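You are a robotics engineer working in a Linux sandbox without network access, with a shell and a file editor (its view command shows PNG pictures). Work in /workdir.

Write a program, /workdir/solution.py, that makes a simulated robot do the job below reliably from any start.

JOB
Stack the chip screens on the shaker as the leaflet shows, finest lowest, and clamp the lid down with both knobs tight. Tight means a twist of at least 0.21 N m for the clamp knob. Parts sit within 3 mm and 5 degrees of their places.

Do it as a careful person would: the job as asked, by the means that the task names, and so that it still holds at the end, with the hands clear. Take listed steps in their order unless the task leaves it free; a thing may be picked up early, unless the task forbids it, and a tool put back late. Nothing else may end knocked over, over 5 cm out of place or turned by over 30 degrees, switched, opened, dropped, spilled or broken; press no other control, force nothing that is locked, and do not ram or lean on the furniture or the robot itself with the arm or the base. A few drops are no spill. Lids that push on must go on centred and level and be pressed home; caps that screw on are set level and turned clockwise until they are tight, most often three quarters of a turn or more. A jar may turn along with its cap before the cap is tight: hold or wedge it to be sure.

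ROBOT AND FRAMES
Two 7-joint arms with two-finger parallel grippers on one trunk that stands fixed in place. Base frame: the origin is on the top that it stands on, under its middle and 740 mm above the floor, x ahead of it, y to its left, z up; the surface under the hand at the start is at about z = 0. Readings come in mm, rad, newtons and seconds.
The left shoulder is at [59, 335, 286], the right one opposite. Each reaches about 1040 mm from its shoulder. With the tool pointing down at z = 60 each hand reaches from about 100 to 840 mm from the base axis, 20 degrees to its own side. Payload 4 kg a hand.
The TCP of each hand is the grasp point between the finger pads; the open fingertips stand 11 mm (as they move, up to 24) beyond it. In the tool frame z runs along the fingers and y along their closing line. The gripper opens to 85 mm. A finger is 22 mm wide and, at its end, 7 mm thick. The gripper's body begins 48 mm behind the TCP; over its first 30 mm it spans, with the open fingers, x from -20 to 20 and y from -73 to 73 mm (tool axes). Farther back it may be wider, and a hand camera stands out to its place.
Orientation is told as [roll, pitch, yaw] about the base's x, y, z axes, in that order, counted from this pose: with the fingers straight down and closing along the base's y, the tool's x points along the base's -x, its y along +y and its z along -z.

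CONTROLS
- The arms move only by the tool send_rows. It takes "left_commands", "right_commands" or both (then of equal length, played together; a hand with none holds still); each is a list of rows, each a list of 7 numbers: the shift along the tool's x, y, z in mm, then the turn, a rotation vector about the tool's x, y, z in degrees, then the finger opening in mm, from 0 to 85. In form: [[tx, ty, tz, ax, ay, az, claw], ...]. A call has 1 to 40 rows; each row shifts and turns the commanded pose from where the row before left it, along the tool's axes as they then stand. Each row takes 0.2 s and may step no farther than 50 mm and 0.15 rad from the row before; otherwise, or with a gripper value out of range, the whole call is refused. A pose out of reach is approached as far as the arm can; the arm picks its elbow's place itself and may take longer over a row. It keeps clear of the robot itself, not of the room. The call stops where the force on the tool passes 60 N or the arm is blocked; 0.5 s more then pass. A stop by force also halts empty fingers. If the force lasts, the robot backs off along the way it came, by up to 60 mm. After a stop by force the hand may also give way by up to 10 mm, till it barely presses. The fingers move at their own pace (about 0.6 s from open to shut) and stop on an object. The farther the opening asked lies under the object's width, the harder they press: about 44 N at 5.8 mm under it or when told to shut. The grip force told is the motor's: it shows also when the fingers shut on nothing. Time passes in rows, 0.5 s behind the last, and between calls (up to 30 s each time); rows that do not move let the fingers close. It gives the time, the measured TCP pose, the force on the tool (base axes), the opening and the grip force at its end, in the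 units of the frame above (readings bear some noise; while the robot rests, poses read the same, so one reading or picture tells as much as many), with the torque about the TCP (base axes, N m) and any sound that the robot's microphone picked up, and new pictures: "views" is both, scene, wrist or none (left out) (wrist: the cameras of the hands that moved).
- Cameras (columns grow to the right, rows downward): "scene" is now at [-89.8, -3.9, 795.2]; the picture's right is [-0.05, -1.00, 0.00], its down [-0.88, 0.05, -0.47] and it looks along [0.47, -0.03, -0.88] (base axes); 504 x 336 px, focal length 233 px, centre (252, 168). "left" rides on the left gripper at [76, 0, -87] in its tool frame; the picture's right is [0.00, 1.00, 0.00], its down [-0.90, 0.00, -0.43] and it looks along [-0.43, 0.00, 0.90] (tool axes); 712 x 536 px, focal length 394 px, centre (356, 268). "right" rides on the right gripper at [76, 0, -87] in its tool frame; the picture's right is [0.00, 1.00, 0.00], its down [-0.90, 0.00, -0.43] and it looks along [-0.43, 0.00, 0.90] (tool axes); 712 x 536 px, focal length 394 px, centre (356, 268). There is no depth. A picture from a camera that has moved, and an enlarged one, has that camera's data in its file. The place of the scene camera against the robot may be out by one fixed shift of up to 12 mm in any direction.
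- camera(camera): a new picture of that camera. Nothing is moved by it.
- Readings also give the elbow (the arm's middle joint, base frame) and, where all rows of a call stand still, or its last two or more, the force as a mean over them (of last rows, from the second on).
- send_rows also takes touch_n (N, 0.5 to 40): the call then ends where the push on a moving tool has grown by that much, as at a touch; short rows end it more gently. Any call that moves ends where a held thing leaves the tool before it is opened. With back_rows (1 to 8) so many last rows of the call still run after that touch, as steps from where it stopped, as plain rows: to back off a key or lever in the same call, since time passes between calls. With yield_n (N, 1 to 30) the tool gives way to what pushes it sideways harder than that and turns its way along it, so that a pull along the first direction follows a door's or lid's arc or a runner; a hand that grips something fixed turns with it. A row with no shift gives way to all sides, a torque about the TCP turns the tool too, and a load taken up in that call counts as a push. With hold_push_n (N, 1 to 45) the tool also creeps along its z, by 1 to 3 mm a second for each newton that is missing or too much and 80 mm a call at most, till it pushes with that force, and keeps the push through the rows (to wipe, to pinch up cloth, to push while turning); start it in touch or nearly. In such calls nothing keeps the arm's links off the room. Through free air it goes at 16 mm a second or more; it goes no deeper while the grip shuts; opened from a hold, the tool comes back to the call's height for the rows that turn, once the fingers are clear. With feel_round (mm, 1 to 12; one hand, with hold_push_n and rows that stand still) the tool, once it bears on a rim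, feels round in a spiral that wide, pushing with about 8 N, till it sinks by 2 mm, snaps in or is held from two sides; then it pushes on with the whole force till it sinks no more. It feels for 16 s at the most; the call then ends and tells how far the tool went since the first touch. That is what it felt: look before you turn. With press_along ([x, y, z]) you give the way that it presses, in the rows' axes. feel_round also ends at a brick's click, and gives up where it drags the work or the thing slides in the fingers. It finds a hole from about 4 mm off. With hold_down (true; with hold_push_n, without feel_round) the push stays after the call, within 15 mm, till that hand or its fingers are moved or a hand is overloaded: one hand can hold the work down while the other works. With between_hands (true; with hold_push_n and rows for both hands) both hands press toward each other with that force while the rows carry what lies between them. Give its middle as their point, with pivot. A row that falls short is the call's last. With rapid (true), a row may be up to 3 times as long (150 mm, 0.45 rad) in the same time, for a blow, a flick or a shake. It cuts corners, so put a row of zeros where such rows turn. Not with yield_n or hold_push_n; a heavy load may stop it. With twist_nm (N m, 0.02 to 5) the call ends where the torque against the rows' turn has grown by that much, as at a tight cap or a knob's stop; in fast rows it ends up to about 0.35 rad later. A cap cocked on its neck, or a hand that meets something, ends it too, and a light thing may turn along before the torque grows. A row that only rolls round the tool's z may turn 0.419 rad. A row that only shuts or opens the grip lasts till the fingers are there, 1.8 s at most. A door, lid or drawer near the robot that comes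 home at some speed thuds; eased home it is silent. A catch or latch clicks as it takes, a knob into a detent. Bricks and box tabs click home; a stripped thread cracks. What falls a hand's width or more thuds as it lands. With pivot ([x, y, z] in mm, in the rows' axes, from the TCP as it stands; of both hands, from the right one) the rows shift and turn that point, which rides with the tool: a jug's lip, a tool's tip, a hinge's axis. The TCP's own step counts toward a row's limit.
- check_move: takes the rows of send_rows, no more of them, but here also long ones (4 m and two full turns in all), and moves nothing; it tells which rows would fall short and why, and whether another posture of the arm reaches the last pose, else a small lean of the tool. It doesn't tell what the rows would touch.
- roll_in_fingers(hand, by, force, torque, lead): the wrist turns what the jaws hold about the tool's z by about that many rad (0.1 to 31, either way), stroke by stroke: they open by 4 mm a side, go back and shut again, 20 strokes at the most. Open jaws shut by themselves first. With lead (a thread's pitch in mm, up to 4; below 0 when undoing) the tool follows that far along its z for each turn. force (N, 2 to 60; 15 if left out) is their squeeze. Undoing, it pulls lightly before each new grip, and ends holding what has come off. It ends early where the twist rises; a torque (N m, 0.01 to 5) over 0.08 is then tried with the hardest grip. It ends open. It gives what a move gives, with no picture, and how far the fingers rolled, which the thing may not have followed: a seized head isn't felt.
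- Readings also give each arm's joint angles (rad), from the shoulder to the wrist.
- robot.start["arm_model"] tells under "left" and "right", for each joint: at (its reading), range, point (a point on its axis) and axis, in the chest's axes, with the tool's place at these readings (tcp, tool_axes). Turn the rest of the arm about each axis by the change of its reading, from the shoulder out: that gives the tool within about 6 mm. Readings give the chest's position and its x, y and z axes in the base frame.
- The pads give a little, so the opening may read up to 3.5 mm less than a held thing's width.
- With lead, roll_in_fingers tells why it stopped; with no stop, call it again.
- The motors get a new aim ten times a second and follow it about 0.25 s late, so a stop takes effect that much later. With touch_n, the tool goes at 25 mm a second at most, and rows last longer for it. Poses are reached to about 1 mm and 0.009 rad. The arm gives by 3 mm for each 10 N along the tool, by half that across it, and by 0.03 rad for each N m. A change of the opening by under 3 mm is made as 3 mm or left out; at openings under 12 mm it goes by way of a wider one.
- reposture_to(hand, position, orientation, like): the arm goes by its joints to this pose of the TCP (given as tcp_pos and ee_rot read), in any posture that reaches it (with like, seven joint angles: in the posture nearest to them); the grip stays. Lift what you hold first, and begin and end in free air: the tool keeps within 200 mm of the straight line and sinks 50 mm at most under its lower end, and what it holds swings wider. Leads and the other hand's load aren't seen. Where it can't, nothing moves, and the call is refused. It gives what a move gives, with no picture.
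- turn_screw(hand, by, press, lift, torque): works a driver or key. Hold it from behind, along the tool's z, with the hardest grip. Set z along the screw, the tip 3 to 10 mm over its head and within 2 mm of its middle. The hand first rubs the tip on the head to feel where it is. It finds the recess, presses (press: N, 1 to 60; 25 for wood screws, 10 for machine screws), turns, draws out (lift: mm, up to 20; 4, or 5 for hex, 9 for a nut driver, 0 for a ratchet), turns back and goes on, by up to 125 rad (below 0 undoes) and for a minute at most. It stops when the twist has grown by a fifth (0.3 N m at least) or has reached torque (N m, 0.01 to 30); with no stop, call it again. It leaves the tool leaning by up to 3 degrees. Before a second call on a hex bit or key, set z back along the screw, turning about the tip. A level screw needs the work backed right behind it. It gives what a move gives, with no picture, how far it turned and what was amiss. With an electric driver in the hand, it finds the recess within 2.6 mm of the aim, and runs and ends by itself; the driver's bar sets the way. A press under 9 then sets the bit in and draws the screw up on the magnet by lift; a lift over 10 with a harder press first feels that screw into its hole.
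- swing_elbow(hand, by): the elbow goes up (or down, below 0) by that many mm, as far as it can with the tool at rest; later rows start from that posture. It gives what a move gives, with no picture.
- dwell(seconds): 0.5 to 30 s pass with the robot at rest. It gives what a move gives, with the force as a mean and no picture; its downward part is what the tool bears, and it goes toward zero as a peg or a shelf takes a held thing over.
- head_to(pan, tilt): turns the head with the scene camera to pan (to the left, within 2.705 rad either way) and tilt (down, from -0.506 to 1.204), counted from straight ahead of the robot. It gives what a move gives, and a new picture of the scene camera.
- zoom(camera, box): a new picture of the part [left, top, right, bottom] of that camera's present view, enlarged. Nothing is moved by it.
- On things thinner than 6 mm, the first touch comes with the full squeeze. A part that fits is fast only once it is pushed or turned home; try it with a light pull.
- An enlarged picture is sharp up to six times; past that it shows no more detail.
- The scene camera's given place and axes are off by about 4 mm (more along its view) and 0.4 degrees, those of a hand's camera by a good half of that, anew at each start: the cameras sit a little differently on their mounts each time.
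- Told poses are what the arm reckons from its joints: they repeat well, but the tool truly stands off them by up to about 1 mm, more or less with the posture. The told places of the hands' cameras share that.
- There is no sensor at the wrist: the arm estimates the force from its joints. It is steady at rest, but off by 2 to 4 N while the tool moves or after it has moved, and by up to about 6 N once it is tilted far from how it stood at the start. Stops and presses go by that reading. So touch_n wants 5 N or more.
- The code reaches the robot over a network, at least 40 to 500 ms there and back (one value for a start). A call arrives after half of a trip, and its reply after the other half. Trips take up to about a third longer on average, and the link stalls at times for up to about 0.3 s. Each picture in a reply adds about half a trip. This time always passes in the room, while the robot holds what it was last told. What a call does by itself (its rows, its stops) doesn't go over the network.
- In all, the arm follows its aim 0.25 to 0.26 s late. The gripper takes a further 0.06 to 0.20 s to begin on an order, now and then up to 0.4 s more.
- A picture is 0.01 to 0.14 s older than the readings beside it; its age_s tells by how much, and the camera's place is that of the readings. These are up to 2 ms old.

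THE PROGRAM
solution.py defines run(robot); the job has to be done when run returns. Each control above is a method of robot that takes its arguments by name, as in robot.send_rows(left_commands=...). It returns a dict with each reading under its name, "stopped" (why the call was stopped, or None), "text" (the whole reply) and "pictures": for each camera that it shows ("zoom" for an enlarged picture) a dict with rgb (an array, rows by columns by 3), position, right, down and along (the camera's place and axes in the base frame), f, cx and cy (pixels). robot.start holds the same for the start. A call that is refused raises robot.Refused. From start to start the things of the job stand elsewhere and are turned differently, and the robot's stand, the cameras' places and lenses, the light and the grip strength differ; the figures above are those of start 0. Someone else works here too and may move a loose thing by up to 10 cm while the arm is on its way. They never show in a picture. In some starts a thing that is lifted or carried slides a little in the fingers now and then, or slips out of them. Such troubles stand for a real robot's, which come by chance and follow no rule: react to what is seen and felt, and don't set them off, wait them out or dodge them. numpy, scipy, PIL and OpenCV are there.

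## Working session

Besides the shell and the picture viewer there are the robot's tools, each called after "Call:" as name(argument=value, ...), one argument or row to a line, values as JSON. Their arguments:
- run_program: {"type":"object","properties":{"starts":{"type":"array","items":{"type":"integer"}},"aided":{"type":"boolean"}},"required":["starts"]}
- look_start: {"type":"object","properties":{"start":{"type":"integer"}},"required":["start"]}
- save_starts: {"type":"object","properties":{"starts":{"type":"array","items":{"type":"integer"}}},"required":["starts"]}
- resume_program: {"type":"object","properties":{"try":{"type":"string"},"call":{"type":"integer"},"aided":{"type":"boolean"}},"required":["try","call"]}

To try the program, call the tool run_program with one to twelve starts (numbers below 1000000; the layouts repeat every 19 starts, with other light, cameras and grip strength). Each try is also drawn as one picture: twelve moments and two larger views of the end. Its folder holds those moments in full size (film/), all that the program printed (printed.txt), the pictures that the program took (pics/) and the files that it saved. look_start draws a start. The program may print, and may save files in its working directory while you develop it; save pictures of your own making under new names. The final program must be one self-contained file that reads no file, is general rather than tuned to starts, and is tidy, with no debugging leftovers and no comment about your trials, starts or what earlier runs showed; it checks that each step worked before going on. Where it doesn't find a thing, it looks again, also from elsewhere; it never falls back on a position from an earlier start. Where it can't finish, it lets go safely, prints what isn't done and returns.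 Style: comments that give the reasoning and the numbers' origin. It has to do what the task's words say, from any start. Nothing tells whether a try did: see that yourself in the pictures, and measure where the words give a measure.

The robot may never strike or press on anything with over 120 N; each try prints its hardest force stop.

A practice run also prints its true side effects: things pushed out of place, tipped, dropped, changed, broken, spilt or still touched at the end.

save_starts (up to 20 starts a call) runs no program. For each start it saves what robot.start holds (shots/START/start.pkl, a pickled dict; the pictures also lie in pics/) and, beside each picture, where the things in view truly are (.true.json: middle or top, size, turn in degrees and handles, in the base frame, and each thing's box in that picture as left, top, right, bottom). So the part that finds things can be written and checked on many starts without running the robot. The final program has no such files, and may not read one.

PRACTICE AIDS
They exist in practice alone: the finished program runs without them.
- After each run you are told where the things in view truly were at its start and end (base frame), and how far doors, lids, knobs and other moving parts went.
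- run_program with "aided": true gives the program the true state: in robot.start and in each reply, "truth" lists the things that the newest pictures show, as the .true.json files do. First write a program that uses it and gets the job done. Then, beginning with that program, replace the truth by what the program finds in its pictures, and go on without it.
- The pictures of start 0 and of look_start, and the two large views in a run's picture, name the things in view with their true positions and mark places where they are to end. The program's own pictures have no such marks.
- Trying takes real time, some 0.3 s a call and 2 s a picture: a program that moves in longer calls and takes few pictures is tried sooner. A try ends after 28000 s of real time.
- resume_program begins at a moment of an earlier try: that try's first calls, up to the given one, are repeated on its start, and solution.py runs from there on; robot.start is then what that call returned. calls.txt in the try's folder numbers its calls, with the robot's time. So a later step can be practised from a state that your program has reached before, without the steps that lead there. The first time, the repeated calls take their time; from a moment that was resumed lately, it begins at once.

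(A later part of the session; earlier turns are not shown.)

```bash
cd /workdir && cat src/5_planner.py
```

```text
# ---------------------------------------------------------------- planning moves

HOVER = 110.0                     # from here a grasp is looked at before the hand goes in
CARRY_LEVELS = (58, 140, 262)     # of a load's underside: just over the deck, between, over the rods
TRAVEL_LEVELS = (110, 210, 310)   # of an empty hand's TCP; the last clears rods and leaflet
LEANS = (0, 0.15, 0.3, 0.45, 0.6, 0.75)   # close to its shoulder an arm only reaches in aslant


def backed(tool, by):
    return tool @ pose((0, 0, -by))


def bulk(opening, kind=None, grip=None):
    """Spheres in the tool's frame for the hand and what it holds."""
    spheres = [WRIST_SPHERES, gripper_spheres(opening)]
    if kind:
        points = carried(grip, kind.outline[::1 + len(kind.outline) // 90])
        spheres.append(np.column_stack([points, np.zeros(len(points))]))
    return np.vstack(spheres)


@functools.cache
def grasps(kind, lean):
    """Poses of the tool in a part's frame; a leaning one is raised to keep its tips as high."""
    grasp, tip, tools = kind.grasp, fingertip(kind.grasp.width), []
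    slides = grasp.slides if lean else (0,)
    for yaw, offset, slide, side in itertools.product(grasp.yaws, grasp.offsets, slides, {-lean, lean}):
        tool = (pose(yaw=math.radians(yaw)) @ tool_pose((slide, 0, 0), 0, side)
                @ pose((4 * np.sign(side), offset, 7 - tip)))
        lowest = carried(tool, [(-11, 0, tip), (11, 0, tip)])[:, 2].min()
        tools.append(raised(tool, grasp.height - tip - lowest))
    return tools


def ways(start, end, level, shoulder):
    """Paths from start to end, shortest first: up to the level, across while turning, then in.

    Some come in sideways from a point short of the end, and rise only there.  One draws
    back toward the shoulder as it rises, since an outstretched arm cannot go straight up.
    """
    first, last = (np.append(frame[:2, 3], max(level, frame[2, 3])) for frame in (start, end))
    low = min(first[2], last[2])
    tracks = [([first, last], [])]
    for distance, bearing in itertools.product((110, 165), np.radians((0, 25, -25, 60, -60, 90, -90))):
        via = np.append(last[:2] - distance * np.array([math.cos(bearing), math.sin(bearing)]), low)
        inward = [np.append(via[:2], last[2]), last]
        tracks += [([first, via], inward), ([first, np.array([via[0], first[1], low]), via], inward)]
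    tracks.sort(key=lambda track: np.linalg.norm(np.diff(track[0] + track[1], axis=0)[:, :2], axis=1).sum())
    tracks.append(([first + 0.2 * (shoulder - first) * (1, 1, 0), last], []))
    short = wrapped(heading(end) - heading(start))
    for turn in (short, short - math.copysign(TURN, short)):
        tipping = rotation_vector(start[:3, :3].T @ rotation([0, 0, -turn]) @ end[:3, :3])
        for across, inward in tracks:
            # Three poses to a leg keep each turn under half a circle.
            legs = [np.linspace(a, b, 4)[1:] for a, b in zip(across, across[1:])]
            points = np.vstack([across[0], *legs])
            covered = np.cumsum(np.append(0, np.linalg.norm(np.diff(points, axis=0), axis=1) + 0.01))
            axes = [rotation([0, 0, turn * share]) @ start[:3, :3] @ rotation(tipping * share)
                    for share in covered / covered[-1]]
            yield [start, *(pose(point, axes=turned) for point, turned in zip(points, axes)),
                   *(pose(point, axes=end[:3, :3]) for point in inward), end]


@dataclass
class Plan:
    hand: Hand
    start: np.ndarray   # the part's pose at the start
    grasp: np.ndarray   # the tool's pose in the part's frame
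    goal: np.ndarray    # the part's pose at the end


class Planner:
    """Checks an arm's moves against the world, with the other arm at rest."""

    def __init__(self, world, left, right):
        self.world, self.left, self.right = world, left, right
        self.other = {}    # for each hand, the other arm's bulk
        self.barred = []   # poses of the tool in which a grasp has failed
        self.choose_rests()

    def choose_rests(self):
        """A hand rests drawn back, high, and as far out as the table is known to go."""
        for hand, other, edge in ((self.left, self.right, self.world.left),
                                  (self.right, self.left, self.world.right)):
            outward = math.copysign(1, edge)
            hand.rest = tool_pose((250, outward * min(abs(edge) - 130, 600), 440), -QUARTER * outward)
            self.other[other] = hand.spheres(hand.chain.upright(hand.rest))

    # ---- room for the hand and the arm

    def gap(self, hand, spheres, skip=None):
        """The least distance from the spheres to anything else; 25 mm less to the other arm."""
        if np.min(spheres[:, 2] - spheres[:, 3]) < 0:
            return -1.0
        other = self.other[hand]
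        near = spheres[np.abs(spheres[:, 1] - other[:, 1].mean()) < 330]
        between = cdist(near[:, :3], other[:, :3]) - near[:, 3:] - other[:, 3] - 25
        return min(self.world.clearance(spheres, skip), between.min(initial=math.inf))

    def room(self, hand, path, spheres, skip=None):
        """The least gap round the hand along a path."""
        poses = [path[0]] + in_steps(path, 12)
        return self.gap(hand, np.vstack([placed_spheres(frame, spheres) for frame in poses]), skip)

    def posture(self, hand, tool):
        """Joints for a pose, with the elbow up or as little aside as the trunk asks; or None."""
        for swivel in (0, 0.25, -0.25, 0.5, -0.5):
            joints = hand.chain.upright(tool, swivel)
            if joints is None and swivel == 0:
                break
            if joints is not None and self.gap(hand, hand.chain.link_spheres(joints)) > 25:
                return joints
        return None

    def postures(self, hand, joints, path):
        """The joints at the end of a path, or None if the arm cannot follow it freely."""
        links = []
        for frame in in_steps(path, 40):
            joints = hand.chain.reach(joints, frame)
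            if not hand.chain.allowed(joints):
                return None
            links.append(hand.chain.link_spheres(joints))
        return joints if self.gap(hand, np.vstack(links)) > 10 else None

    # ---- paths

    def route(self, hand, joints, start, end, spheres, levels, ending, skip=None):
        """A free path at the lowest level that has one, or None.

        ending tells whether the joints that a path ends in will do.
        """
        margin = min(12, *(self.room(hand, [frame], spheres, skip) - 1 for frame in (start, end)))
        for level in levels:
            paths = ways(start, end, level, hand.chain.shoulder)
            if skip is None:   # an empty hand may have to leave a corner the way that it came in
                paths = itertools.chain(paths, (path[::-1] for path in ways(end, start, level, hand.chain.shoulder)))
            for path in paths:
                if self.room(hand, path, spheres, skip) >= margin:
                    last = self.postures(hand, joints, path)
                    if last is not None and ending(last):
                        return path
        return None

    def empty_route(self, hand, joints, start, end, spheres, like=None):
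        """A path for an empty hand, or None.  With like, the elbow ends as in those joints."""
        def ending(last):
            return like is None or math.dist(hand.chain.elbow(last), hand.chain.elbow(like)) < 90

        return self.route(hand, joints, start, end, spheres, TRAVEL_LEVELS, ending)

    def staging(self, hand, near, swivel=0.0):
        """A high pose toward this one in which the tool is free to spin round, and its joints."""
        shoulder = hand.chain.shoulder[:2]
        line = near[:2, 3] - shoulder
        x, y = shoulder + line * np.clip(np.linalg.norm(line), 300, 480) / np.linalg.norm(line)
        y = np.clip(y, self.world.right + 130, self.world.left - 130)
        for turn in (0, 0.4, -0.4):
            stage = tool_pose((max(x, 220), y, 370), heading(near) + turn)
            joints = hand.chain.upright(stage, swivel)
            if joints is not None:
                return stage, joints
        raise Setback(f"the {hand.side} arm has no room to turn")

    @staticmethod
    def headroom(goal):
        """How far above its goal a part is free of what it goes into or onto."""
        if goal[2, 3] < DECK / 2:
            return CARRY_LEVELS[0]
        return SKIRT + 14 if goal[2, 3] < BAR_Z - 15 else max(ROD_TOP + 12 - goal[2, 3], 0)

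    def carry_route(self, hand, joints, start, thing, grip, goal, levels=CARRY_LEVELS):
        """A path for a held part to just over its goal, as low as can be: it may slip."""
        tool = goal @ inverse(grip)
        end = raised(tool, self.headroom(goal))

        def ending(last):
            return self.postures(hand, last, [end, tool]) is not None

        return self.route(hand, joints, start, end, bulk(thing.kind.grasp.width, thing.kind, grip),
                          np.add(levels, tool[2, 3] - goal[2, 3]), ending, thing)

    def whole_route(self, thing, plan, joints, levels=CARRY_LEVELS):
        """A plan's path from hovering over the part in these joints to its goal, or None."""
        tool = plan.start @ plan.grasp
        path = [backed(tool, HOVER), tool, raised(tool, CARRY_LEVELS[0])]
        joints = self.postures(plan.hand, joints, path)
        if joints is None:
            return None
        carry = self.carry_route(plan.hand, joints, path[-1], thing, inverse(plan.grasp), plan.goal, levels)
        return carry and [tool, *carry, plan.goal @ plan.grasp]

    # ---- grasps and places

    def stance(self, hand, tool, opening, back, skip):
        """A score for going straight in to a tool pose from so far back, or None."""
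        path = [backed(tool, back), tool]
        joints = self.posture(hand, tool)
        if joints is None or self.posture(hand, path[0]) is None:
            return None
        room = self.room(hand, path, bulk(opening), skip)
        if room < 4:
            return None
        # Room round the hand counts most, then room in the wrist's and the elbow's ranges.
        return min(room, 20) - 6 * max(abs(joints[6]) - 1.8, 0) - 20 * max(joints[3] - 2.2, 0)

    def takes(self, hand, thing, where, lean, back, known):
        """The scores, by their numbers, of the grasps that work with the thing at this pose."""
        scores = {}
        for number, grasp in enumerate(grasps(thing.kind, lean)):
            tool = where @ grasp
            key = (back, *np.round(np.append(tool[:3, 3], tool[:3, :3] * 20)))
            if key not in known:
                known[key] = self.stance(hand, tool, thing.kind.grasp.opening, back, thing)
            if known[key] is not None:
                scores[number] = known[key]
        return scores

    def transfer(self, hand, thing, start, lean, goals):
        """The best way for a hand to bring a thing to one of the goals (rank, pose), or None."""
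        tools, known, options = grasps(thing.kind, lean), {}, []
        takes = {number: score for number, score in self.takes(hand, thing, start, lean, HOVER, known).items()
                 if not any(alike(start @ tools[number], other, 25, 0.3) for other in self.barred)}
        for rank, goal in goals if takes else ():
            turn = abs(wrapped(heading(goal) - heading(start)))
            options += [(takes[number] + score + rank - 2 * turn, Plan(hand, start, tools[number], goal))
                        for number, score in self.takes(hand, thing, goal, lean, 40, known).items()
                        if number in takes]
        plans = [plan for _, plan in sorted(options, key=lambda option: -option[0])]
        # Neighbours in the list are much alike, so a few are tried from all over its better half.
        for level, plan in itertools.product(CARRY_LEVELS, plans[::1 + len(plans) // 16][:8]):
            if self.whole_route(thing, plan, self.posture(hand, backed(start @ plan.grasp, HOVER)), [level]):
                return plan
        return None

    def free_spots(self, thing, near):
        """Bare places within the right hand's reach: roomy, well in reach and near a pose first."""
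        radius, spots = thing.kind.radius, []
        for x, y in itertools.product(range(130, 620, 20), range(-800, 480, 20)):
            reach, spot = math.dist((x, y), self.right.chain.shoulder[:2]), pose((x, y, 0))
            if 290 < reach < 740 and self.world.seen_share(spot[:2, 3], radius + 10) > 0.95:
                room = self.world.clearance(np.array([(x, y, 0, radius)]), thing)
                if room > 12:
                    awkward = max(abs(reach - 500) - 130, 0)
                    spots.append((min(room, 50) - apart(spot, near) / 8 - awkward / 3, spot))
        found = []
        for _, spot in sorted(spots, key=lambda spot: -spot[0]):
            if all(apart(spot, other) > 55 for other in found):
                found.append(spot)
        return found

    def layings(self, thing):
        """For each free spot, best first, the poses that a thing may be put down in there."""
        for spot in self.free_spots(thing, thing.pose):
            goals = [pose(spot[:3, 3], heading(thing.pose) + turn) for turn in np.radians((0, 60, -60, 120, -120))]
            yield [goal for goal in goals if not any(alike(goal, bad, 50, 0.6) for bad in thing.bad_spots)]

    def way_down(self, hand):
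        """A path for a held part to just over a free spot, or None."""
        thing = hand.load
        for goal in itertools.chain(*self.layings(thing)):
            if self.stance(hand, goal @ inverse(hand.grip), thing.kind.grasp.opening, 40, thing) is not None:
                path = self.carry_route(hand, hand.joints, hand.now, thing, hand.grip, goal)
                if path and hand.can_follow(path[1:]):
                    return path
        return None

    def stopovers(self, thing, places):
        """Poses on the table (rank, pose) with a grasp that also suits one of the thing's places."""
        known, goals = {}, []
        useful = set().union(*(self.takes(self.right, thing, place, 0, 40, known) for _, place in places))
        for order, layings in enumerate(self.layings(thing)):
            for goal in layings:
                scores = self.takes(self.right, thing, goal, 0, HOVER, known)
                best = sorted(scores[number] for number in useful & set(scores))[-3:]
                if best and best[-1] > 2:
                    goals.append((np.mean(best) + len(best) - 2 * order, goal))
            if len(goals) > 25:
                break
        return goals

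    def relay(self, thing, places):
        """A plan to put a thing where the right hand can bring it to its place from, or None."""
        goals = self.stopovers(thing, places)
        for lean, hand in itertools.product(LEANS, (self.right, self.left)):
            while plan := self.transfer(hand, thing, thing.pose, lean, goals):
                if self.transfer(self.right, thing, plan.goal, 0, places):
                    return plan
                goals = [(rank, goal) for rank, goal in goals if apart(goal, plan.goal) > 1]
        return None
```

```bash
cd /workdir && sed -n 1,300p src/6_job.py
```

```text
# ---------------------------------------------------------------- the job

ASKED = 0.21    # N m: the twist that the job calls tight
TIGHT = 0.36    # that and 2.5 times the 0.06 N m by which the wrist's estimate scatters
STROKE = math.radians(150)   # 2.5 flats: a knob that has followed looks different afterwards
EMPTY = 1.2     # fingers that read less than this hold nothing
# The bar's holes leave 0.8 mm round the rods; a part that catches is tried so far to each side.
ASIDES = [(0, 0), (0, 0), *circle(0.8, 0, 4)[:, :2], *(circle(1.5, 0, 8)[1::2, :2])]


def in_place(kind, where, place):
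    """Whether a part sits in its place, with a margin to the 3 mm and 5 degrees allowed."""
    rise = where[2, 3] - place[2, 3]
    turn = wrapped(heading(where) - heading(place), math.pi if kind is BAR else TURN)
    # A knob that is only set on its rod stands up to 11 mm high, and may lean a little.
    return (apart(where, place) < 2.5 and -4 < rise < (11 if kind is KNOB else 4)
            and tilt(where) < (0.12 if kind.count > 1 else 0.06)
            and (abs(turn) < 0.06 or not (kind.labelled or kind is BAR)))


class Job:
    def __init__(self, robot):
        self.robot, self.world = robot, World()
        self.left, self.right = self.hands = Hand(robot, "left"), Hand(robot, "right")
        self.planner = Planner(self.world, *self.hands)
        self.pictures = collections.deque(maxlen=16)   # the latest looks
        self.fitted = []    # the things in their places, in the order of PLACES
        self.setbacks = 0

    def place(self, kind):
        """The next free place for a part of this kind."""
        y, z = next((y, z) for other, y, z in PLACES[len(self.fitted):] if other is kind)
        return self.world.shaker.pose @ pose((0, y, z))

    def places(self, kind):
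        """That place (rank, pose) in each yaw that will do."""
        yaws = (0,) if kind.labelled else (0, 180) if kind is BAR else range(0, 360, 30)
        return [(0, self.place(kind) @ pose(yaw=math.radians(yaw))) for yaw in yaws]

    # ---- moving an empty hand

    def other(self, hand):
        return self.left if hand is self.right else self.right

    def travel(self, hand, goal, opening=85):
        """Take an empty hand to a pose, after putting the other to rest."""
        other, planner = self.other(hand), self.planner
        if goal is not hand.rest and mismatch(other.now, other.rest)[0] > 20:
            self.travel(other, other.rest)
        like = planner.posture(hand, goal)
        if like is None:
            raise Setback(f"the {hand.side} hand cannot reach there")
        spheres = np.vstack([bulk(opening), gripper_spheres(hand.opening)])
        hand.opening = float(opening)
        path = planner.empty_route(hand, hand.joints, hand.now, goal, spheres, like)
        if path is None:
            # Straight moves would wind the arm up, so it goes by its joints, over everything.
            stage, joints = planner.staging(hand, goal, like[2])
            path = planner.empty_route(hand, joints, stage, goal, spheres)
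            if path is None:
                raise Setback(f"no way for the {hand.side} hand")
            above = planner.staging(hand, hand.now)[0]
            out = planner.empty_route(hand, hand.joints, hand.now, above, spheres)
            hand.move(out[1:] if out else [at_height(hand.now, above[2, 3])])
            if hand.now[2, 3] < TRAVEL_LEVELS[-1] + 10:
                raise Setback(f"the {hand.side} hand cannot rise")
            hand.reposture(stage, joints)
        hand.go(*path[1:])

    def withdraw(self, hand):
        """Back the fingers out along themselves, then lift them."""
        hand.move([backed(hand.now, 30), raised(backed(hand.now, 30), 60)], 20)

    # ---- looking

    def picture(self, hand, data=None):
        picture = Picture(data or self.robot.camera(camera=hand.side)["pictures"][hand.side], hand.lens)
        hand.lens.tint = picture.tint
        fingers = placed_spheres(hand.now, gripper_spheres(hand.width) + (0, 0, 0, 2))
        picture.hide(np.vstack([fingers, self.other(hand).spheres()]))
        return picture

    def look(self, hand, data=None):
        picture = self.picture(hand, data)
        self.world.take_in(picture)
        self.pictures.append(picture)
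        return picture

    def can_view(self, hand, view, room):
        joints = self.planner.posture(hand, view)
        return joints is not None and abs(joints[6]) < 2.7 and self.planner.gap(hand, hand.spheres(joints)) > room

    def look_from(self, views):
        """Take a picture from the first of these tool poses that a hand gets to."""
        for hand, view in itertools.product((self.right, self.left), views):
            if self.can_view(hand, view, 20):
                try:
                    self.travel(hand, view)
                except Setback as setback:
                    print(f"Another view is needed: {setback}")
                    continue
                return self.look(hand)
        return None

    def look_at(self, point, heights, yaw):
        """Look down on a point from one of these heights over it, as near as can be toward a yaw."""
        turns = np.radians((0, 45, -45, 90, -90, 135, -135, 180))
        return self.look_from([tool_pose(np.add(point, (0, 0, height)), yaw + turn) @ pose((short * height, 0, 0))
                               for height in heights for short in (0.1, 0.4) for turn in turns])

    def search(self, thing):
        """Look for a thing that lies flat: where it last was, then all over the table from four sides."""
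        for height, yaw in ((260, 0), (320, QUARTER), (320, -QUARTER)):
            if thing.pose is None and thing.last is not None:
                self.look_at((*thing.last[:2, 3], 0), [height], yaw)
        for yaw, height, xs in ((-QUARTER, 380, [330]), (QUARTER, 380, [330]),
                                (0, 320, [170, 480]), (math.pi, 320, [170, 480])):
            done = []
            while thing.pose is None:
                # The table's known stretch grows with each picture; its least known part comes first.
                points = [(x, y, 0) for x in xs for y in np.arange(self.world.right + 130, self.world.left - 120, 20)
                          if all(math.dist((x, y, 0), other) > 240 for other in done)]
                if not points:
                    break
                done.append(min(points, key=lambda point: self.world.seen_share(point)
                                + abs(point[1] - self.right.now[1, 3]) / 4000))
                self.look_at(done[-1], [height], yaw)

    def locate(self, thing, near):
        """Look for an upset part from three sides, first from afar, then from close by."""
        point, found = np.append(near[:2, 3], max(near[2, 3] - 130, 0)), False
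        for heights in ((260, 330), (130, 200, 270)):
            pictures = [self.look_at(point, heights, yaw) for yaw in (-TURN / 3, 0, TURN / 3)]
            pictures = [picture for picture in pictures if picture is not None]
            if len(pictures) < 2 or not self.world.locate(thing, pictures, self.place(thing.kind)):
                break
            point, found = thing.pose[:3, 3], True
            print("   located", thing.kind.name, thing.pose[:3, 3].round(1), "tilt", round(math.degrees(tilt(thing.pose)), 1), "yaw", round(math.degrees(heading(thing.pose))), len(pictures))  # DEBUG
        return found and thing.pose is not None

    def find(self, thing):
        """Make sure that a thing's pose is known."""
        if not (thing.upset and self.locate(thing, thing.last if thing.pose is None else thing.pose)):
            self.search(thing)
            if thing.pose is None and thing.kind in KINDS:
                # It may have rolled away, or lie on something: follow up patches of its colour.
                hints = self.world.hints(thing, self.pictures)
                any(self.locate(thing, hint) for hint in hints[:5])
            elif thing.upset:
                self.locate(thing, thing.pose)
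        if thing.pose is None:
            raise GiveUp(f"the {thing.kind.name} is nowhere to be seen")
        thing.upset = False

    def find_label(self, thing):
        """Look at a screen from above for its wires, then from aslant at the sides not yet seen."""
        for height, yaw in ((170, 0), (130, QUARTER), (220, -QUARTER)):
            if thing.pose is not None and not thing.squared:
                self.look_at(thing.pose[:3, 3], [height, height + 130], yaw)
        cameras = []
        while thing.pose is not None and thing.squared and not thing.label_known and len(cameras) < 6:
            unseen = [thing.pose @ pose(yaw=quarter * QUARTER) for quarter in np.flatnonzero(thing.votes == 0)]
            views, level = [], pose(thing.pose[:3, 3], heading(thing.pose))
            for bearing, (back, height), aside in itertools.product(
                    np.arange(16) * TURN / 16, ((200, 210), (250, 300), (150, 210), (290, 400)), (0, 0.4, -0.4)):
                camera = carried(level @ pose(yaw=bearing), (-back, 0, height))
                view = tool_pose(camera, heading(level) + bearing + aside) @ pose(-CAMERA)
                # With a lens a tenth shorter than the hand's, to be on the safe side.
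                gain = sum(shows_label(side, camera, 350) for side in unseen)
                if gain and all(math.dist(camera, other) > 90 for other in cameras):
                    views.append((3 * gain - abs(aside) - mismatch(view, self.right.now)[1] / 2, view))
            picture = self.look_from([view for _, view in sorted(views, key=lambda view: -view[0])])
            if picture is None:
                return
            cameras.append(picture.frame[:3, 3])

    def calibrate(self):
        """Circle over the shaker with the right camera; from two sides it is right over a rod."""
        hand, world, pictures = self.right, self.world, []
        for height, yaw, back in ((300, -90, 0), (450, -45, 0), (300, 0, 0), (300, 90, 0), (300, 180, 0),
                                  (150, 0, 120)):
            view = (world.shaker.pose @ tool_pose((0, 0, height), math.radians(yaw))
                    @ pose((back + ROD_Y - CAMERA[0], 0, 0)))
            if self.can_view(hand, view, 10):
                self.travel(hand, view)
                pictures.append(self.look(hand))
        if len(pictures) < 3:
            raise Setback("too few views of the shaker")
        lens, shaker, misfit = calibrate(pictures, world.shaker.pose)
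        print("calibrated", lens.mount[:3, 3].round(2), (1000 * rotation_vector(lens.mount)).round(1), round(lens.zoom, 4), shaker[:2, 3].round(2), round(heading(shaker), 4), round(misfit, 2), len(pictures))  # DEBUG
        world.shaker.pose = shaker
        if misfit > 0.8:
            raise Setback("the shaker's pictures do not agree")
        lens.tint, hand.lens = hand.lens.tint, lens
        # All that was measured so far is to give way to what the better camera sees.
        for thing in world.things:
            thing.scale = 0.0
        world.leaflet_score = 0.0
        for picture in pictures:
            world.take_in(picture)
        return True

    # ---- handling a part

    @staticmethod
    def check_hold(hand):
        """The pads give, so the opening may read up to 3.5 mm less than the part's width."""
        thing = hand.load
        thing.pose = hand.now @ hand.grip
        if hand.width < EMPTY or abs(hand.width - thing.kind.grasp.width) > 4.5:
            raise Setback(f"the grip on the {thing.kind.name} reads {hand.width} mm")

    def can_bring(self, thing, plan):
        """Check a plan from the posture that the arm has come to, or else from the planned one."""
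        hand = plan.hand
        path = self.planner.whole_route(thing, plan, hand.joints)
        joints = self.planner.posture(hand, hand.now)
        if path is None and joints is not None and np.abs(joints - hand.joints).max() < 1.2:
            hand.reposture(hand.now, joints)
            path = self.planner.whole_route(thing, plan, hand.joints)
        return path is not None and hand.can_follow(path)

    def approach(self, thing, plan):
        """Bring the open fingers round a part.  Someone may move it, so it is looked at twice."""
        hand, name = plan.hand, thing.kind.name
        self.travel(hand, backed(plan.start @ plan.grasp, HOVER), thing.kind.grasp.opening)
        for back in (HOVER, 45):
            if back < HOVER:
                hand.go(backed(thing.pose @ plan.grasp, back))
            self.look(hand)
            if back == HOVER and not thing.in_sight:
                thing.lose()
            if thing.pose is None or not alike(thing.pose, plan.start, 15, 0.25):
                raise Setback(f"the {name} is not where it was")
            tool = thing.pose @ plan.grasp
            if self.planner.room(hand, [hand.now, tool], bulk(hand.opening), thing) < 2:
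                raise Setback(f"something is in the way of the {name}")
            if back == HOVER and not self.can_bring(thing, plan):
                raise Setback(f"the {hand.side} arm cannot take the {name} that way")
        hand.settle(backed(tool, 20))
        if hand.lower(tool, 4, 8) > 3:
            thing.upset = True
            raise Setback(f"the fingers met something at the {name}")

    def pick(self, thing, plan):
        hand = plan.hand
        try:
            self.approach(thing, plan)
        except Setback:
            if thing.pose is not None and apart(thing.pose, plan.start) < 15:
                self.planner.barred.append(plan.start @ plan.grasp)
            raise
        hand.load, thing.state = thing, "held"
        hand.grip = hand.taken = inverse(hand.now) @ thing.pose
        hand.set_opening(0)
        self.check_hold(hand)
        hand.go(raised(hand.now, CARRY_LEVELS[0]), pace=15)
        self.measure_grip(hand)

    def measure_grip(self, hand):
        """Fit the held part's pose in the fingers: as it was, or slid and swung between the pads."""
        self.check_hold(hand)
        thing, picture = hand.load, self.picture(hand)
        pads = hand.now @ pose((0, 0, 17))
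        fit = fit_outline([picture], thing.kind, thing.pose, (3, 3, picture.doubt, 0.015, 0.015, 0.05), pads, 5)
        swung = [pads @ pose(axes=rotation((0, swing, 0))) @ inverse(pads) @ thing.pose for swing in (0, -0.25, 0.25)]
        slid = max((fit_outline([picture], thing.kind, start, (10, 3, 10, 0.03, 0.3, 0.1), pads, 12)
                    for start in swung), key=lambda fit: fit.merit)
        for f in (fit, slid):  # DEBUG
            g = inverse(hand.now) @ f.pose  # DEBUG
            print("   grip", thing.kind.name, hand.side[0], hand.width, (g[:3, 3] - hand.grip[:3, 3]).round(1), np.degrees(rotation_vector(g @ inverse(hand.grip))).round(1), "s%.2f v%.2f e%.2f" % (f.support, f.in_view, f.error))  # DEBUG
        if slid.support > 0.7 and slid.merit > fit.merit + 0.15:
            fit = slid
        # What was known stands against a poor picture, and against the left camera's own error.
        if fit.support < 0.5 or (hand is self.left and alike(fit.pose, thing.pose, 8, 0.1)):
            return
        turn = mesh_turn(picture, fit.pose) if thing.kind.labelled else None
        thing.pose = fit.pose @ pose(yaw=turn or 0)
        hand.grip = inverse(hand.now) @ thing.pose

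    def carry(self, hand, goal):
        path = self.planner.carry_route(hand, hand.joints, hand.now, hand.load, hand.grip, goal)
        if path is None or not hand.can_follow(path[1:]):
            raise Setback(f"no way to carry the {hand.load.kind.name}")
        hand.go(*path[1:], pace=30)

    def set_down(self, hand, goal):
        """Lower the held part to its goal until it touches.  Gives how far above the goal that was."""
        thing, name, on_table = hand.load, hand.load.kind.name, goal[2, 3] < DECK / 2
        # A knob meets its thread some 7 mm early, and the left hand knows its grip to 4 mm only.
        play = 8 if on_table else 11 if thing.kind is KNOB else 2.5
        headroom = self.planner.headroom(goal)
        hand.settle(raised(goal @ inverse(hand.grip), headroom))
        height = 12 if on_table else headroom - 7
        for aside in ASIDES[:2] if on_table else ASIDES:
            self.measure_grip(hand)
            tool = shifted(goal @ inverse(hand.grip), (*aside, 0))
            # On the table it does no harm if the fingertips touch first.
```

```bash
cd /workdir && sed -n 300,560p src/6_job.py; cat dev/tail.py
```

```text
            # On the table it does no harm if the fingertips touch first.
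            room = self.planner.room(hand, [hand.now, raised(tool, 6 * on_table)], bulk(hand.width), thing)
            # A knob is to be turned about the tool's axis.
            if room < 0 or (thing.kind is KNOB and not on_table and not alike(hand.grip, hand.taken, 4, 0.06)):
                raise Setback(f"the {name} has moved too far in the fingers")
            hand.settle(raised(tool, height))
            early = hand.lower(raised(tool, -5), 1.5, 6) - 5
            print("   set down", name, np.round(aside, 1), round(early, 1), (hand.now[:2, 3] - tool[:2, 3]).round(1), hand.force)  # DEBUG
            self.check_hold(hand)
            if early < play:
                return early
            height = early + 4
            hand.go(raised(hand.now, 9))
        thing.bad_spots.append(goal)
        raise Setback(f"the {name} does not go down")

    def let_go(self, hand, state):
        thing, hand.load = hand.load, None
        thing.state, thing.scale = state, 0.0
        hand.set_opening(thing.kind.grasp.opening)
        self.withdraw(hand)

    def put_down(self, hand):
        """Get rid of a part that cannot go on to its goal: on a free spot, or else right here."""
        thing, hand.grip = hand.load, hand.taken
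        thing.pose = hand.now @ hand.grip
        try:
            if hand.width > EMPTY:
                hand.move([raised(hand.now, self.planner.headroom(thing.pose))], 10)
            path = self.planner.way_down(hand) if hand.width > EMPTY else None
            if path:
                hand.move(path[1:], 30)
            if hand.width > EMPTY:
                hand.move([raised(hand.now, -(hand.now @ hand.grip)[2, 3] - 3)], 3, touch_n=6)
        finally:
            thing.pose = hand.now @ hand.grip
            thing.lose(upset=True)
            self.let_go(hand, "loose")

    def inspect(self, thing, goal, aside=4.0):
        """A fitted part's pose as the right hand sees it from where it stands, or None."""
        picture = self.picture(self.right)
        fit = best_fit([picture], thing.kind, goal, (aside, aside, 6, 0.03, 0.03, 0 if thing.kind.round else 0.3),
                       reach=5)
        turn = mesh_turn(picture, fit.pose) if thing.kind.labelled else None
        print("   inspect", thing.kind.name, (fit.pose[:3, 3] - goal[:3, 3]).round(1), np.degrees(rotation_vector(fit.pose @ pose(yaw=turn or 0) @ inverse(goal))).round(1), "s%.2f v%.2f e%.2f" % (fit.support, fit.in_view, fit.error))  # DEBUG
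        return fit.pose @ pose(yaw=turn or 0) if fit.support > 0.45 else None

    # ---- stacking

    def relay(self, thing):
        """Put a part where the right hand can take it from above; if it is hemmed in, a neighbour."""
        for part in (thing, *self.world.neighbours(thing)):
            part.bad_spots.append(part.pose)
            plan = self.planner.relay(part, self.places(part.kind))
            if plan is not None:
                break
        else:
            # Have a closer look, and give all grasps and spots another chance.
            thing.upset, thing.bad_spots, self.planner.barred = True, [], []
            raise Setback(f"no hand can take the {thing.kind.name}")
        print("   relay", part.kind.name, plan.hand.side, round(math.pi - tilt(plan.grasp), 2), part.pose[:2, 3].round(), plan.goal[:2, 3].round())  # DEBUG
        self.pick(part, plan)
        self.carry(plan.hand, plan.goal)
        self.set_down(plan.hand, plan.goal)
        part.pose = plan.goal
        self.let_go(plan.hand, "loose")
        self.look(plan.hand)

    def bring(self, thing, plan):
        """Take a part to its place and see that it sits there."""
        hand, name = plan.hand, thing.kind.name
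        self.pick(thing, plan)
        self.carry(hand, plan.goal)
        early = self.set_down(hand, plan.goal)
        if early < -4 and self.fitted:
            self.fitted.pop().lose(upset=True)
            raise Setback(f"there is nothing under the {name}")
        if thing.kind is KNOB:
            hand.load, thing.pose = None, raised(plan.goal, early)
            self.run_down(thing)
            return
        thing.pose = plan.goal
        self.let_go(hand, "placed")
        seen = self.inspect(thing, plan.goal)
        if seen is None or not in_place(thing.kind, seen, plan.goal):
            thing.lose(upset=True)
            raise Setback(f"the {name} does not seem to sit right")

    def fit(self):
        """Fill the next place.  Gives False if a part was only brought nearer."""
        kind = PLACES[len(self.fitted)][0]
        place = self.place(kind)
        # Of two alike, one that has gone astray comes first: it may lie in the other's way.
        thing = min(self.world.loose(kind),
                    key=lambda thing: -1 if thing.pose is None or thing.upset else apart(thing.pose, place))
        self.find(thing)
        if kind.labelled:
            self.find_label(thing)
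            if thing.pose is None:
                raise Setback(f"the {kind.name} is not where it was")
        turn_known = thing.label_known or not kind.labelled
        if turn_known and in_place(kind, thing.pose, place):
            thing.pose = pose((*place[:2, 3], thing.pose[2, 3]), heading(thing.pose))
            if kind is KNOB:
                self.straddle(thing)
                self.run_down(thing)
        else:
            plan = turn_known and self.planner.transfer(self.right, thing, thing.pose, 0, self.places(kind))
            if not plan:
                self.relay(thing)
                return False
            print("fit", kind.name, thing.pose[:2, 3].round(1), round(math.degrees(heading(thing.pose))), thing.votes if kind.labelled else "", "tool yaw", round(math.degrees(heading(thing.pose @ plan.grasp))), round(math.degrees(heading(plan.goal @ plan.grasp))))  # DEBUG
            self.bring(thing, plan)
        thing.state = "placed"
        self.fitted.append(thing)
        return True

    # ---- the knobs

    def measure_knob(self, knob):
        """Note its yaw, and its height where that is out by more than a picture's 3 mm."""
        seen = self.inspect(knob, knob.pose, 0.5)
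        if seen is not None:
            z = (seen if abs(seen[2, 3] - knob.pose[2, 3]) > 3 else knob.pose)[2, 3]
            knob.pose = pose((*knob.pose[:2, 3], z), heading(seen))
        return seen is not None

    def straddle(self, knob):
        """Put the open fingers on either side of a knob's flats, with the wrist wound back."""
        hand = self.right

        def unwound(tool):
            joints = self.planner.posture(hand, tool)
            return math.inf if joints is None else abs(joints[6] - STROKE / 2)

        tool = min((knob.pose @ grasp for grasp in grasps(KNOB, 0)), key=unwound)
        self.travel(hand, raised(tool, 70), KNOB.grasp.opening)
        self.measure_knob(knob)
        tool = min((knob.pose @ grasp for grasp in grasps(KNOB, 0)), key=lambda other: mismatch(other, tool)[1])
        hand.settle(raised(tool, 30))
        if hand.lower(tool, 4, 8) > 3:
            raise Setback("the fingers met something at a knob")
        hand.settle(tool)

    def run_down(self, knob):
        """Spin the knob between the fingers down to 1 mm over its washer, or else off again."""
        hand, knob.state = self.right, "loose"
        for _ in range(3):
            stopped = None
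            while not stopped and (turns := min((knob.pose[2, 3] - KNOB_Z - 1) / PITCH, 2)) > 0.05:
                rolled, stopped = hand.spin(turns)
                knob.pose = pose(knob.pose[:3, 3] - (0, 0, max(rolled, 0.1) * PITCH), heading(hand.now))
                print("   rolled", round(rolled, 2), stopped, knob.pose[2, 3].round(1), hand.now[:3, 3], hand.joints[6])  # DEBUG
                hand.settle(knob.pose @ tool_pose((0, 0, KNOB.grasp.height), 0))
            hand.go(raised(hand.now, 70), pace=20)
            if not self.measure_knob(knob):
                knob.lose(upset=True)
                raise Setback("a knob does not show on its rod")
            if knob.pose[2, 3] < KNOB_Z + 3:
                return
            self.straddle(knob)
        hand.spin(-4.9)
        hand.load, knob.state = knob, "held"
        hand.grip = hand.taken = inverse(tool_pose((0, 0, KNOB.grasp.height), 0))
        hand.set_opening(0)
        raise Setback("a knob does not run down its thread")

    def tighten(self, knob):
        """Turn a knob by one stroke in the hardest grip.  Gives whether it has proved tight."""
        hand, twists = self.right, []
        self.straddle(knob)
        before = heading(knob.pose)
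        hand.set_opening(0)
        for _ in range(15):
            twists.append(hand.screw(STROKE / 15))
            knob.pose = at_height(knob.pose, max(knob.pose[2, 3] - PITCH * STROKE / 15 / TURN, KNOB_Z - 2))
            if len(twists) > 1 and np.mean(twists[-2:]) > TIGHT:
                break
        hand.set_opening(KNOB.grasp.opening)
        hand.go(raised(hand.now, 70), pace=20)
        # A weak grip slips before it gets to TIGHT.  Then the knob must have stayed put,
        # against a twist that was read at least twice above the one asked for.
        stayed = self.measure_knob(knob) and abs(wrapped(heading(knob.pose) - before, TURN / 6)) < 0.2
        print("   stroke", round(knob.pose[1, 3]), len(twists), "stayed" if stayed else "", "mean %.2f" % np.mean(twists), np.round(twists[-6:], 2), knob.pose[2, 3].round(1), hand.joints[6])  # DEBUG
        return np.mean(twists[-2:]) > TIGHT or (stayed and sorted(twists)[-2] > ASKED)

    def clamp(self):
        """The bar rocks on the lid's boss, so the knobs take turns until each was tight twice running."""
        in_a_row = 0
        # Twenty strokes take a knob down by 10 mm, far more than is left.
        for knob in itertools.islice(itertools.cycle(self.fitted[-2:]), 40):
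            in_a_row = in_a_row + 1 if self.tighten(knob) else 0
            if in_a_row == 4:
                return True
        raise GiveUp("the knobs do not prove tight")

    # ---- the whole

    def recover(self):
        """After a setback, leave both hands empty and off what they were at."""
        for hand in self.hands:
            try:
                if hand.load:
                    self.put_down(hand)
                elif hand.now[2, 3] < TRAVEL_LEVELS[-1]:
                    if hand.opening == 0:
                        hand.set_opening(KNOB.grasp.opening)
                    self.withdraw(hand)
            except Setback as setback:
                print(f"Setback: {setback}")

    def persist(self, step):
        """Try a step until it gives a result."""
        for _ in range(14):
            try:
                if step():
                    return
            except Setback as setback:
                print(f"Setback: {setback}")
                self.recover()
                self.setbacks += 1
                if self.setbacks > 40:
                    break
        raise GiveUp("too many setbacks")

    def do(self):
        for hand in self.hands:
            self.look(hand, self.robot.start["pictures"].get(hand.side))
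        self.find(self.world.shaker)
        self.persist(self.calibrate)
        # Everything is found before anything is moved, so that no move runs into what is unknown.
        for thing in (self.world.leaflet, *self.world.things):
            self.find(thing)
        print("found", [(t.kind.name, *t.pose[:2, 3].round().tolist()) for t in self.world.standing()], self.world.left, self.world.right, self.world.far)  # DEBUG
        self.planner.choose_rests()
        while len(self.fitted) < len(PLACES):
            self.persist(self.fit)
        self.persist(self.clamp)

    def clear_hands(self):
        self.recover()
        for hand in self.hands:
            try:
                if mismatch(hand.now, hand.rest)[0] > 20:
                    self.travel(hand, hand.rest)
            except Setback as setback:
                print(f"The {hand.side} hand stays where it is: {setback}")


def run(robot):
    job = Job(robot)
    try:
        job.do()
        print("Done: the screens are stacked, and the lid is clamped down with both knobs tight.")
    except GiveUp as reason:
        left = [f"fit the {kind.name}" for kind, _, _ in PLACES[len(job.fitted):]] + ["tighten the knobs"]
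        print(f"Not finished, as {reason}.  Still to do: {', '.join(left)}.")
    job.clear_hands()


import builtins, time, traceback, pickle
_run, _state = run, {"t": 0, "n": 0}
def print(*a):
    with open("log.txt", "a") as f:
        builtins.print("[%d %.0f]" % (_state["n"], _state["t"]), *a, file=f)
    if str(a[0]).startswith(("Setback", "Not", "The", "Another")):
        _state.setdefault("notes", []).append(" ".join(map(str, a))[:90])
class _Spy:
    def __init__(s, robot): s.robot, s.start, s.Refused = robot, robot.start, robot.Refused
    def __getattr__(s, name):
        def call(**k):
            o = getattr(s.robot, name)(**k)
            _state["n"] += 1
            if "t" in o: _state["t"] = o["t"]
            if o.get("stopped") and "as much as was asked" not in o["stopped"]: print("   stop:", name, o["stopped"])
            if name == "check_move" and any("short" in k for k in o): print("   check:", o["text"][:300])
            for line in o.get("text", "").split("\n"):
                if any(w in line.lower() for w in ("sound", "hear", "micro", "thud", "crack", "click")): print("   SOUND", line)
            if name == "send_rows" and "F" not in _state and o["right_finger_force"] > 8: _state["F"] = o["right_finger_force"]
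            return o
        return call
def run(robot):
    t0 = time.time()
    try:
        _run(_Spy(robot))
    except Exception:
        print(traceback.format_exc()); builtins.print(traceback.format_exc()[-600:])
    notes = _state.get("notes", [])
    builtins.print("F", _state.get("F"), "cpu %.0f;" % time.process_time(), len(notes), "notes:", " | ".join(notes[:3] + notes[3:][-1:]))
```

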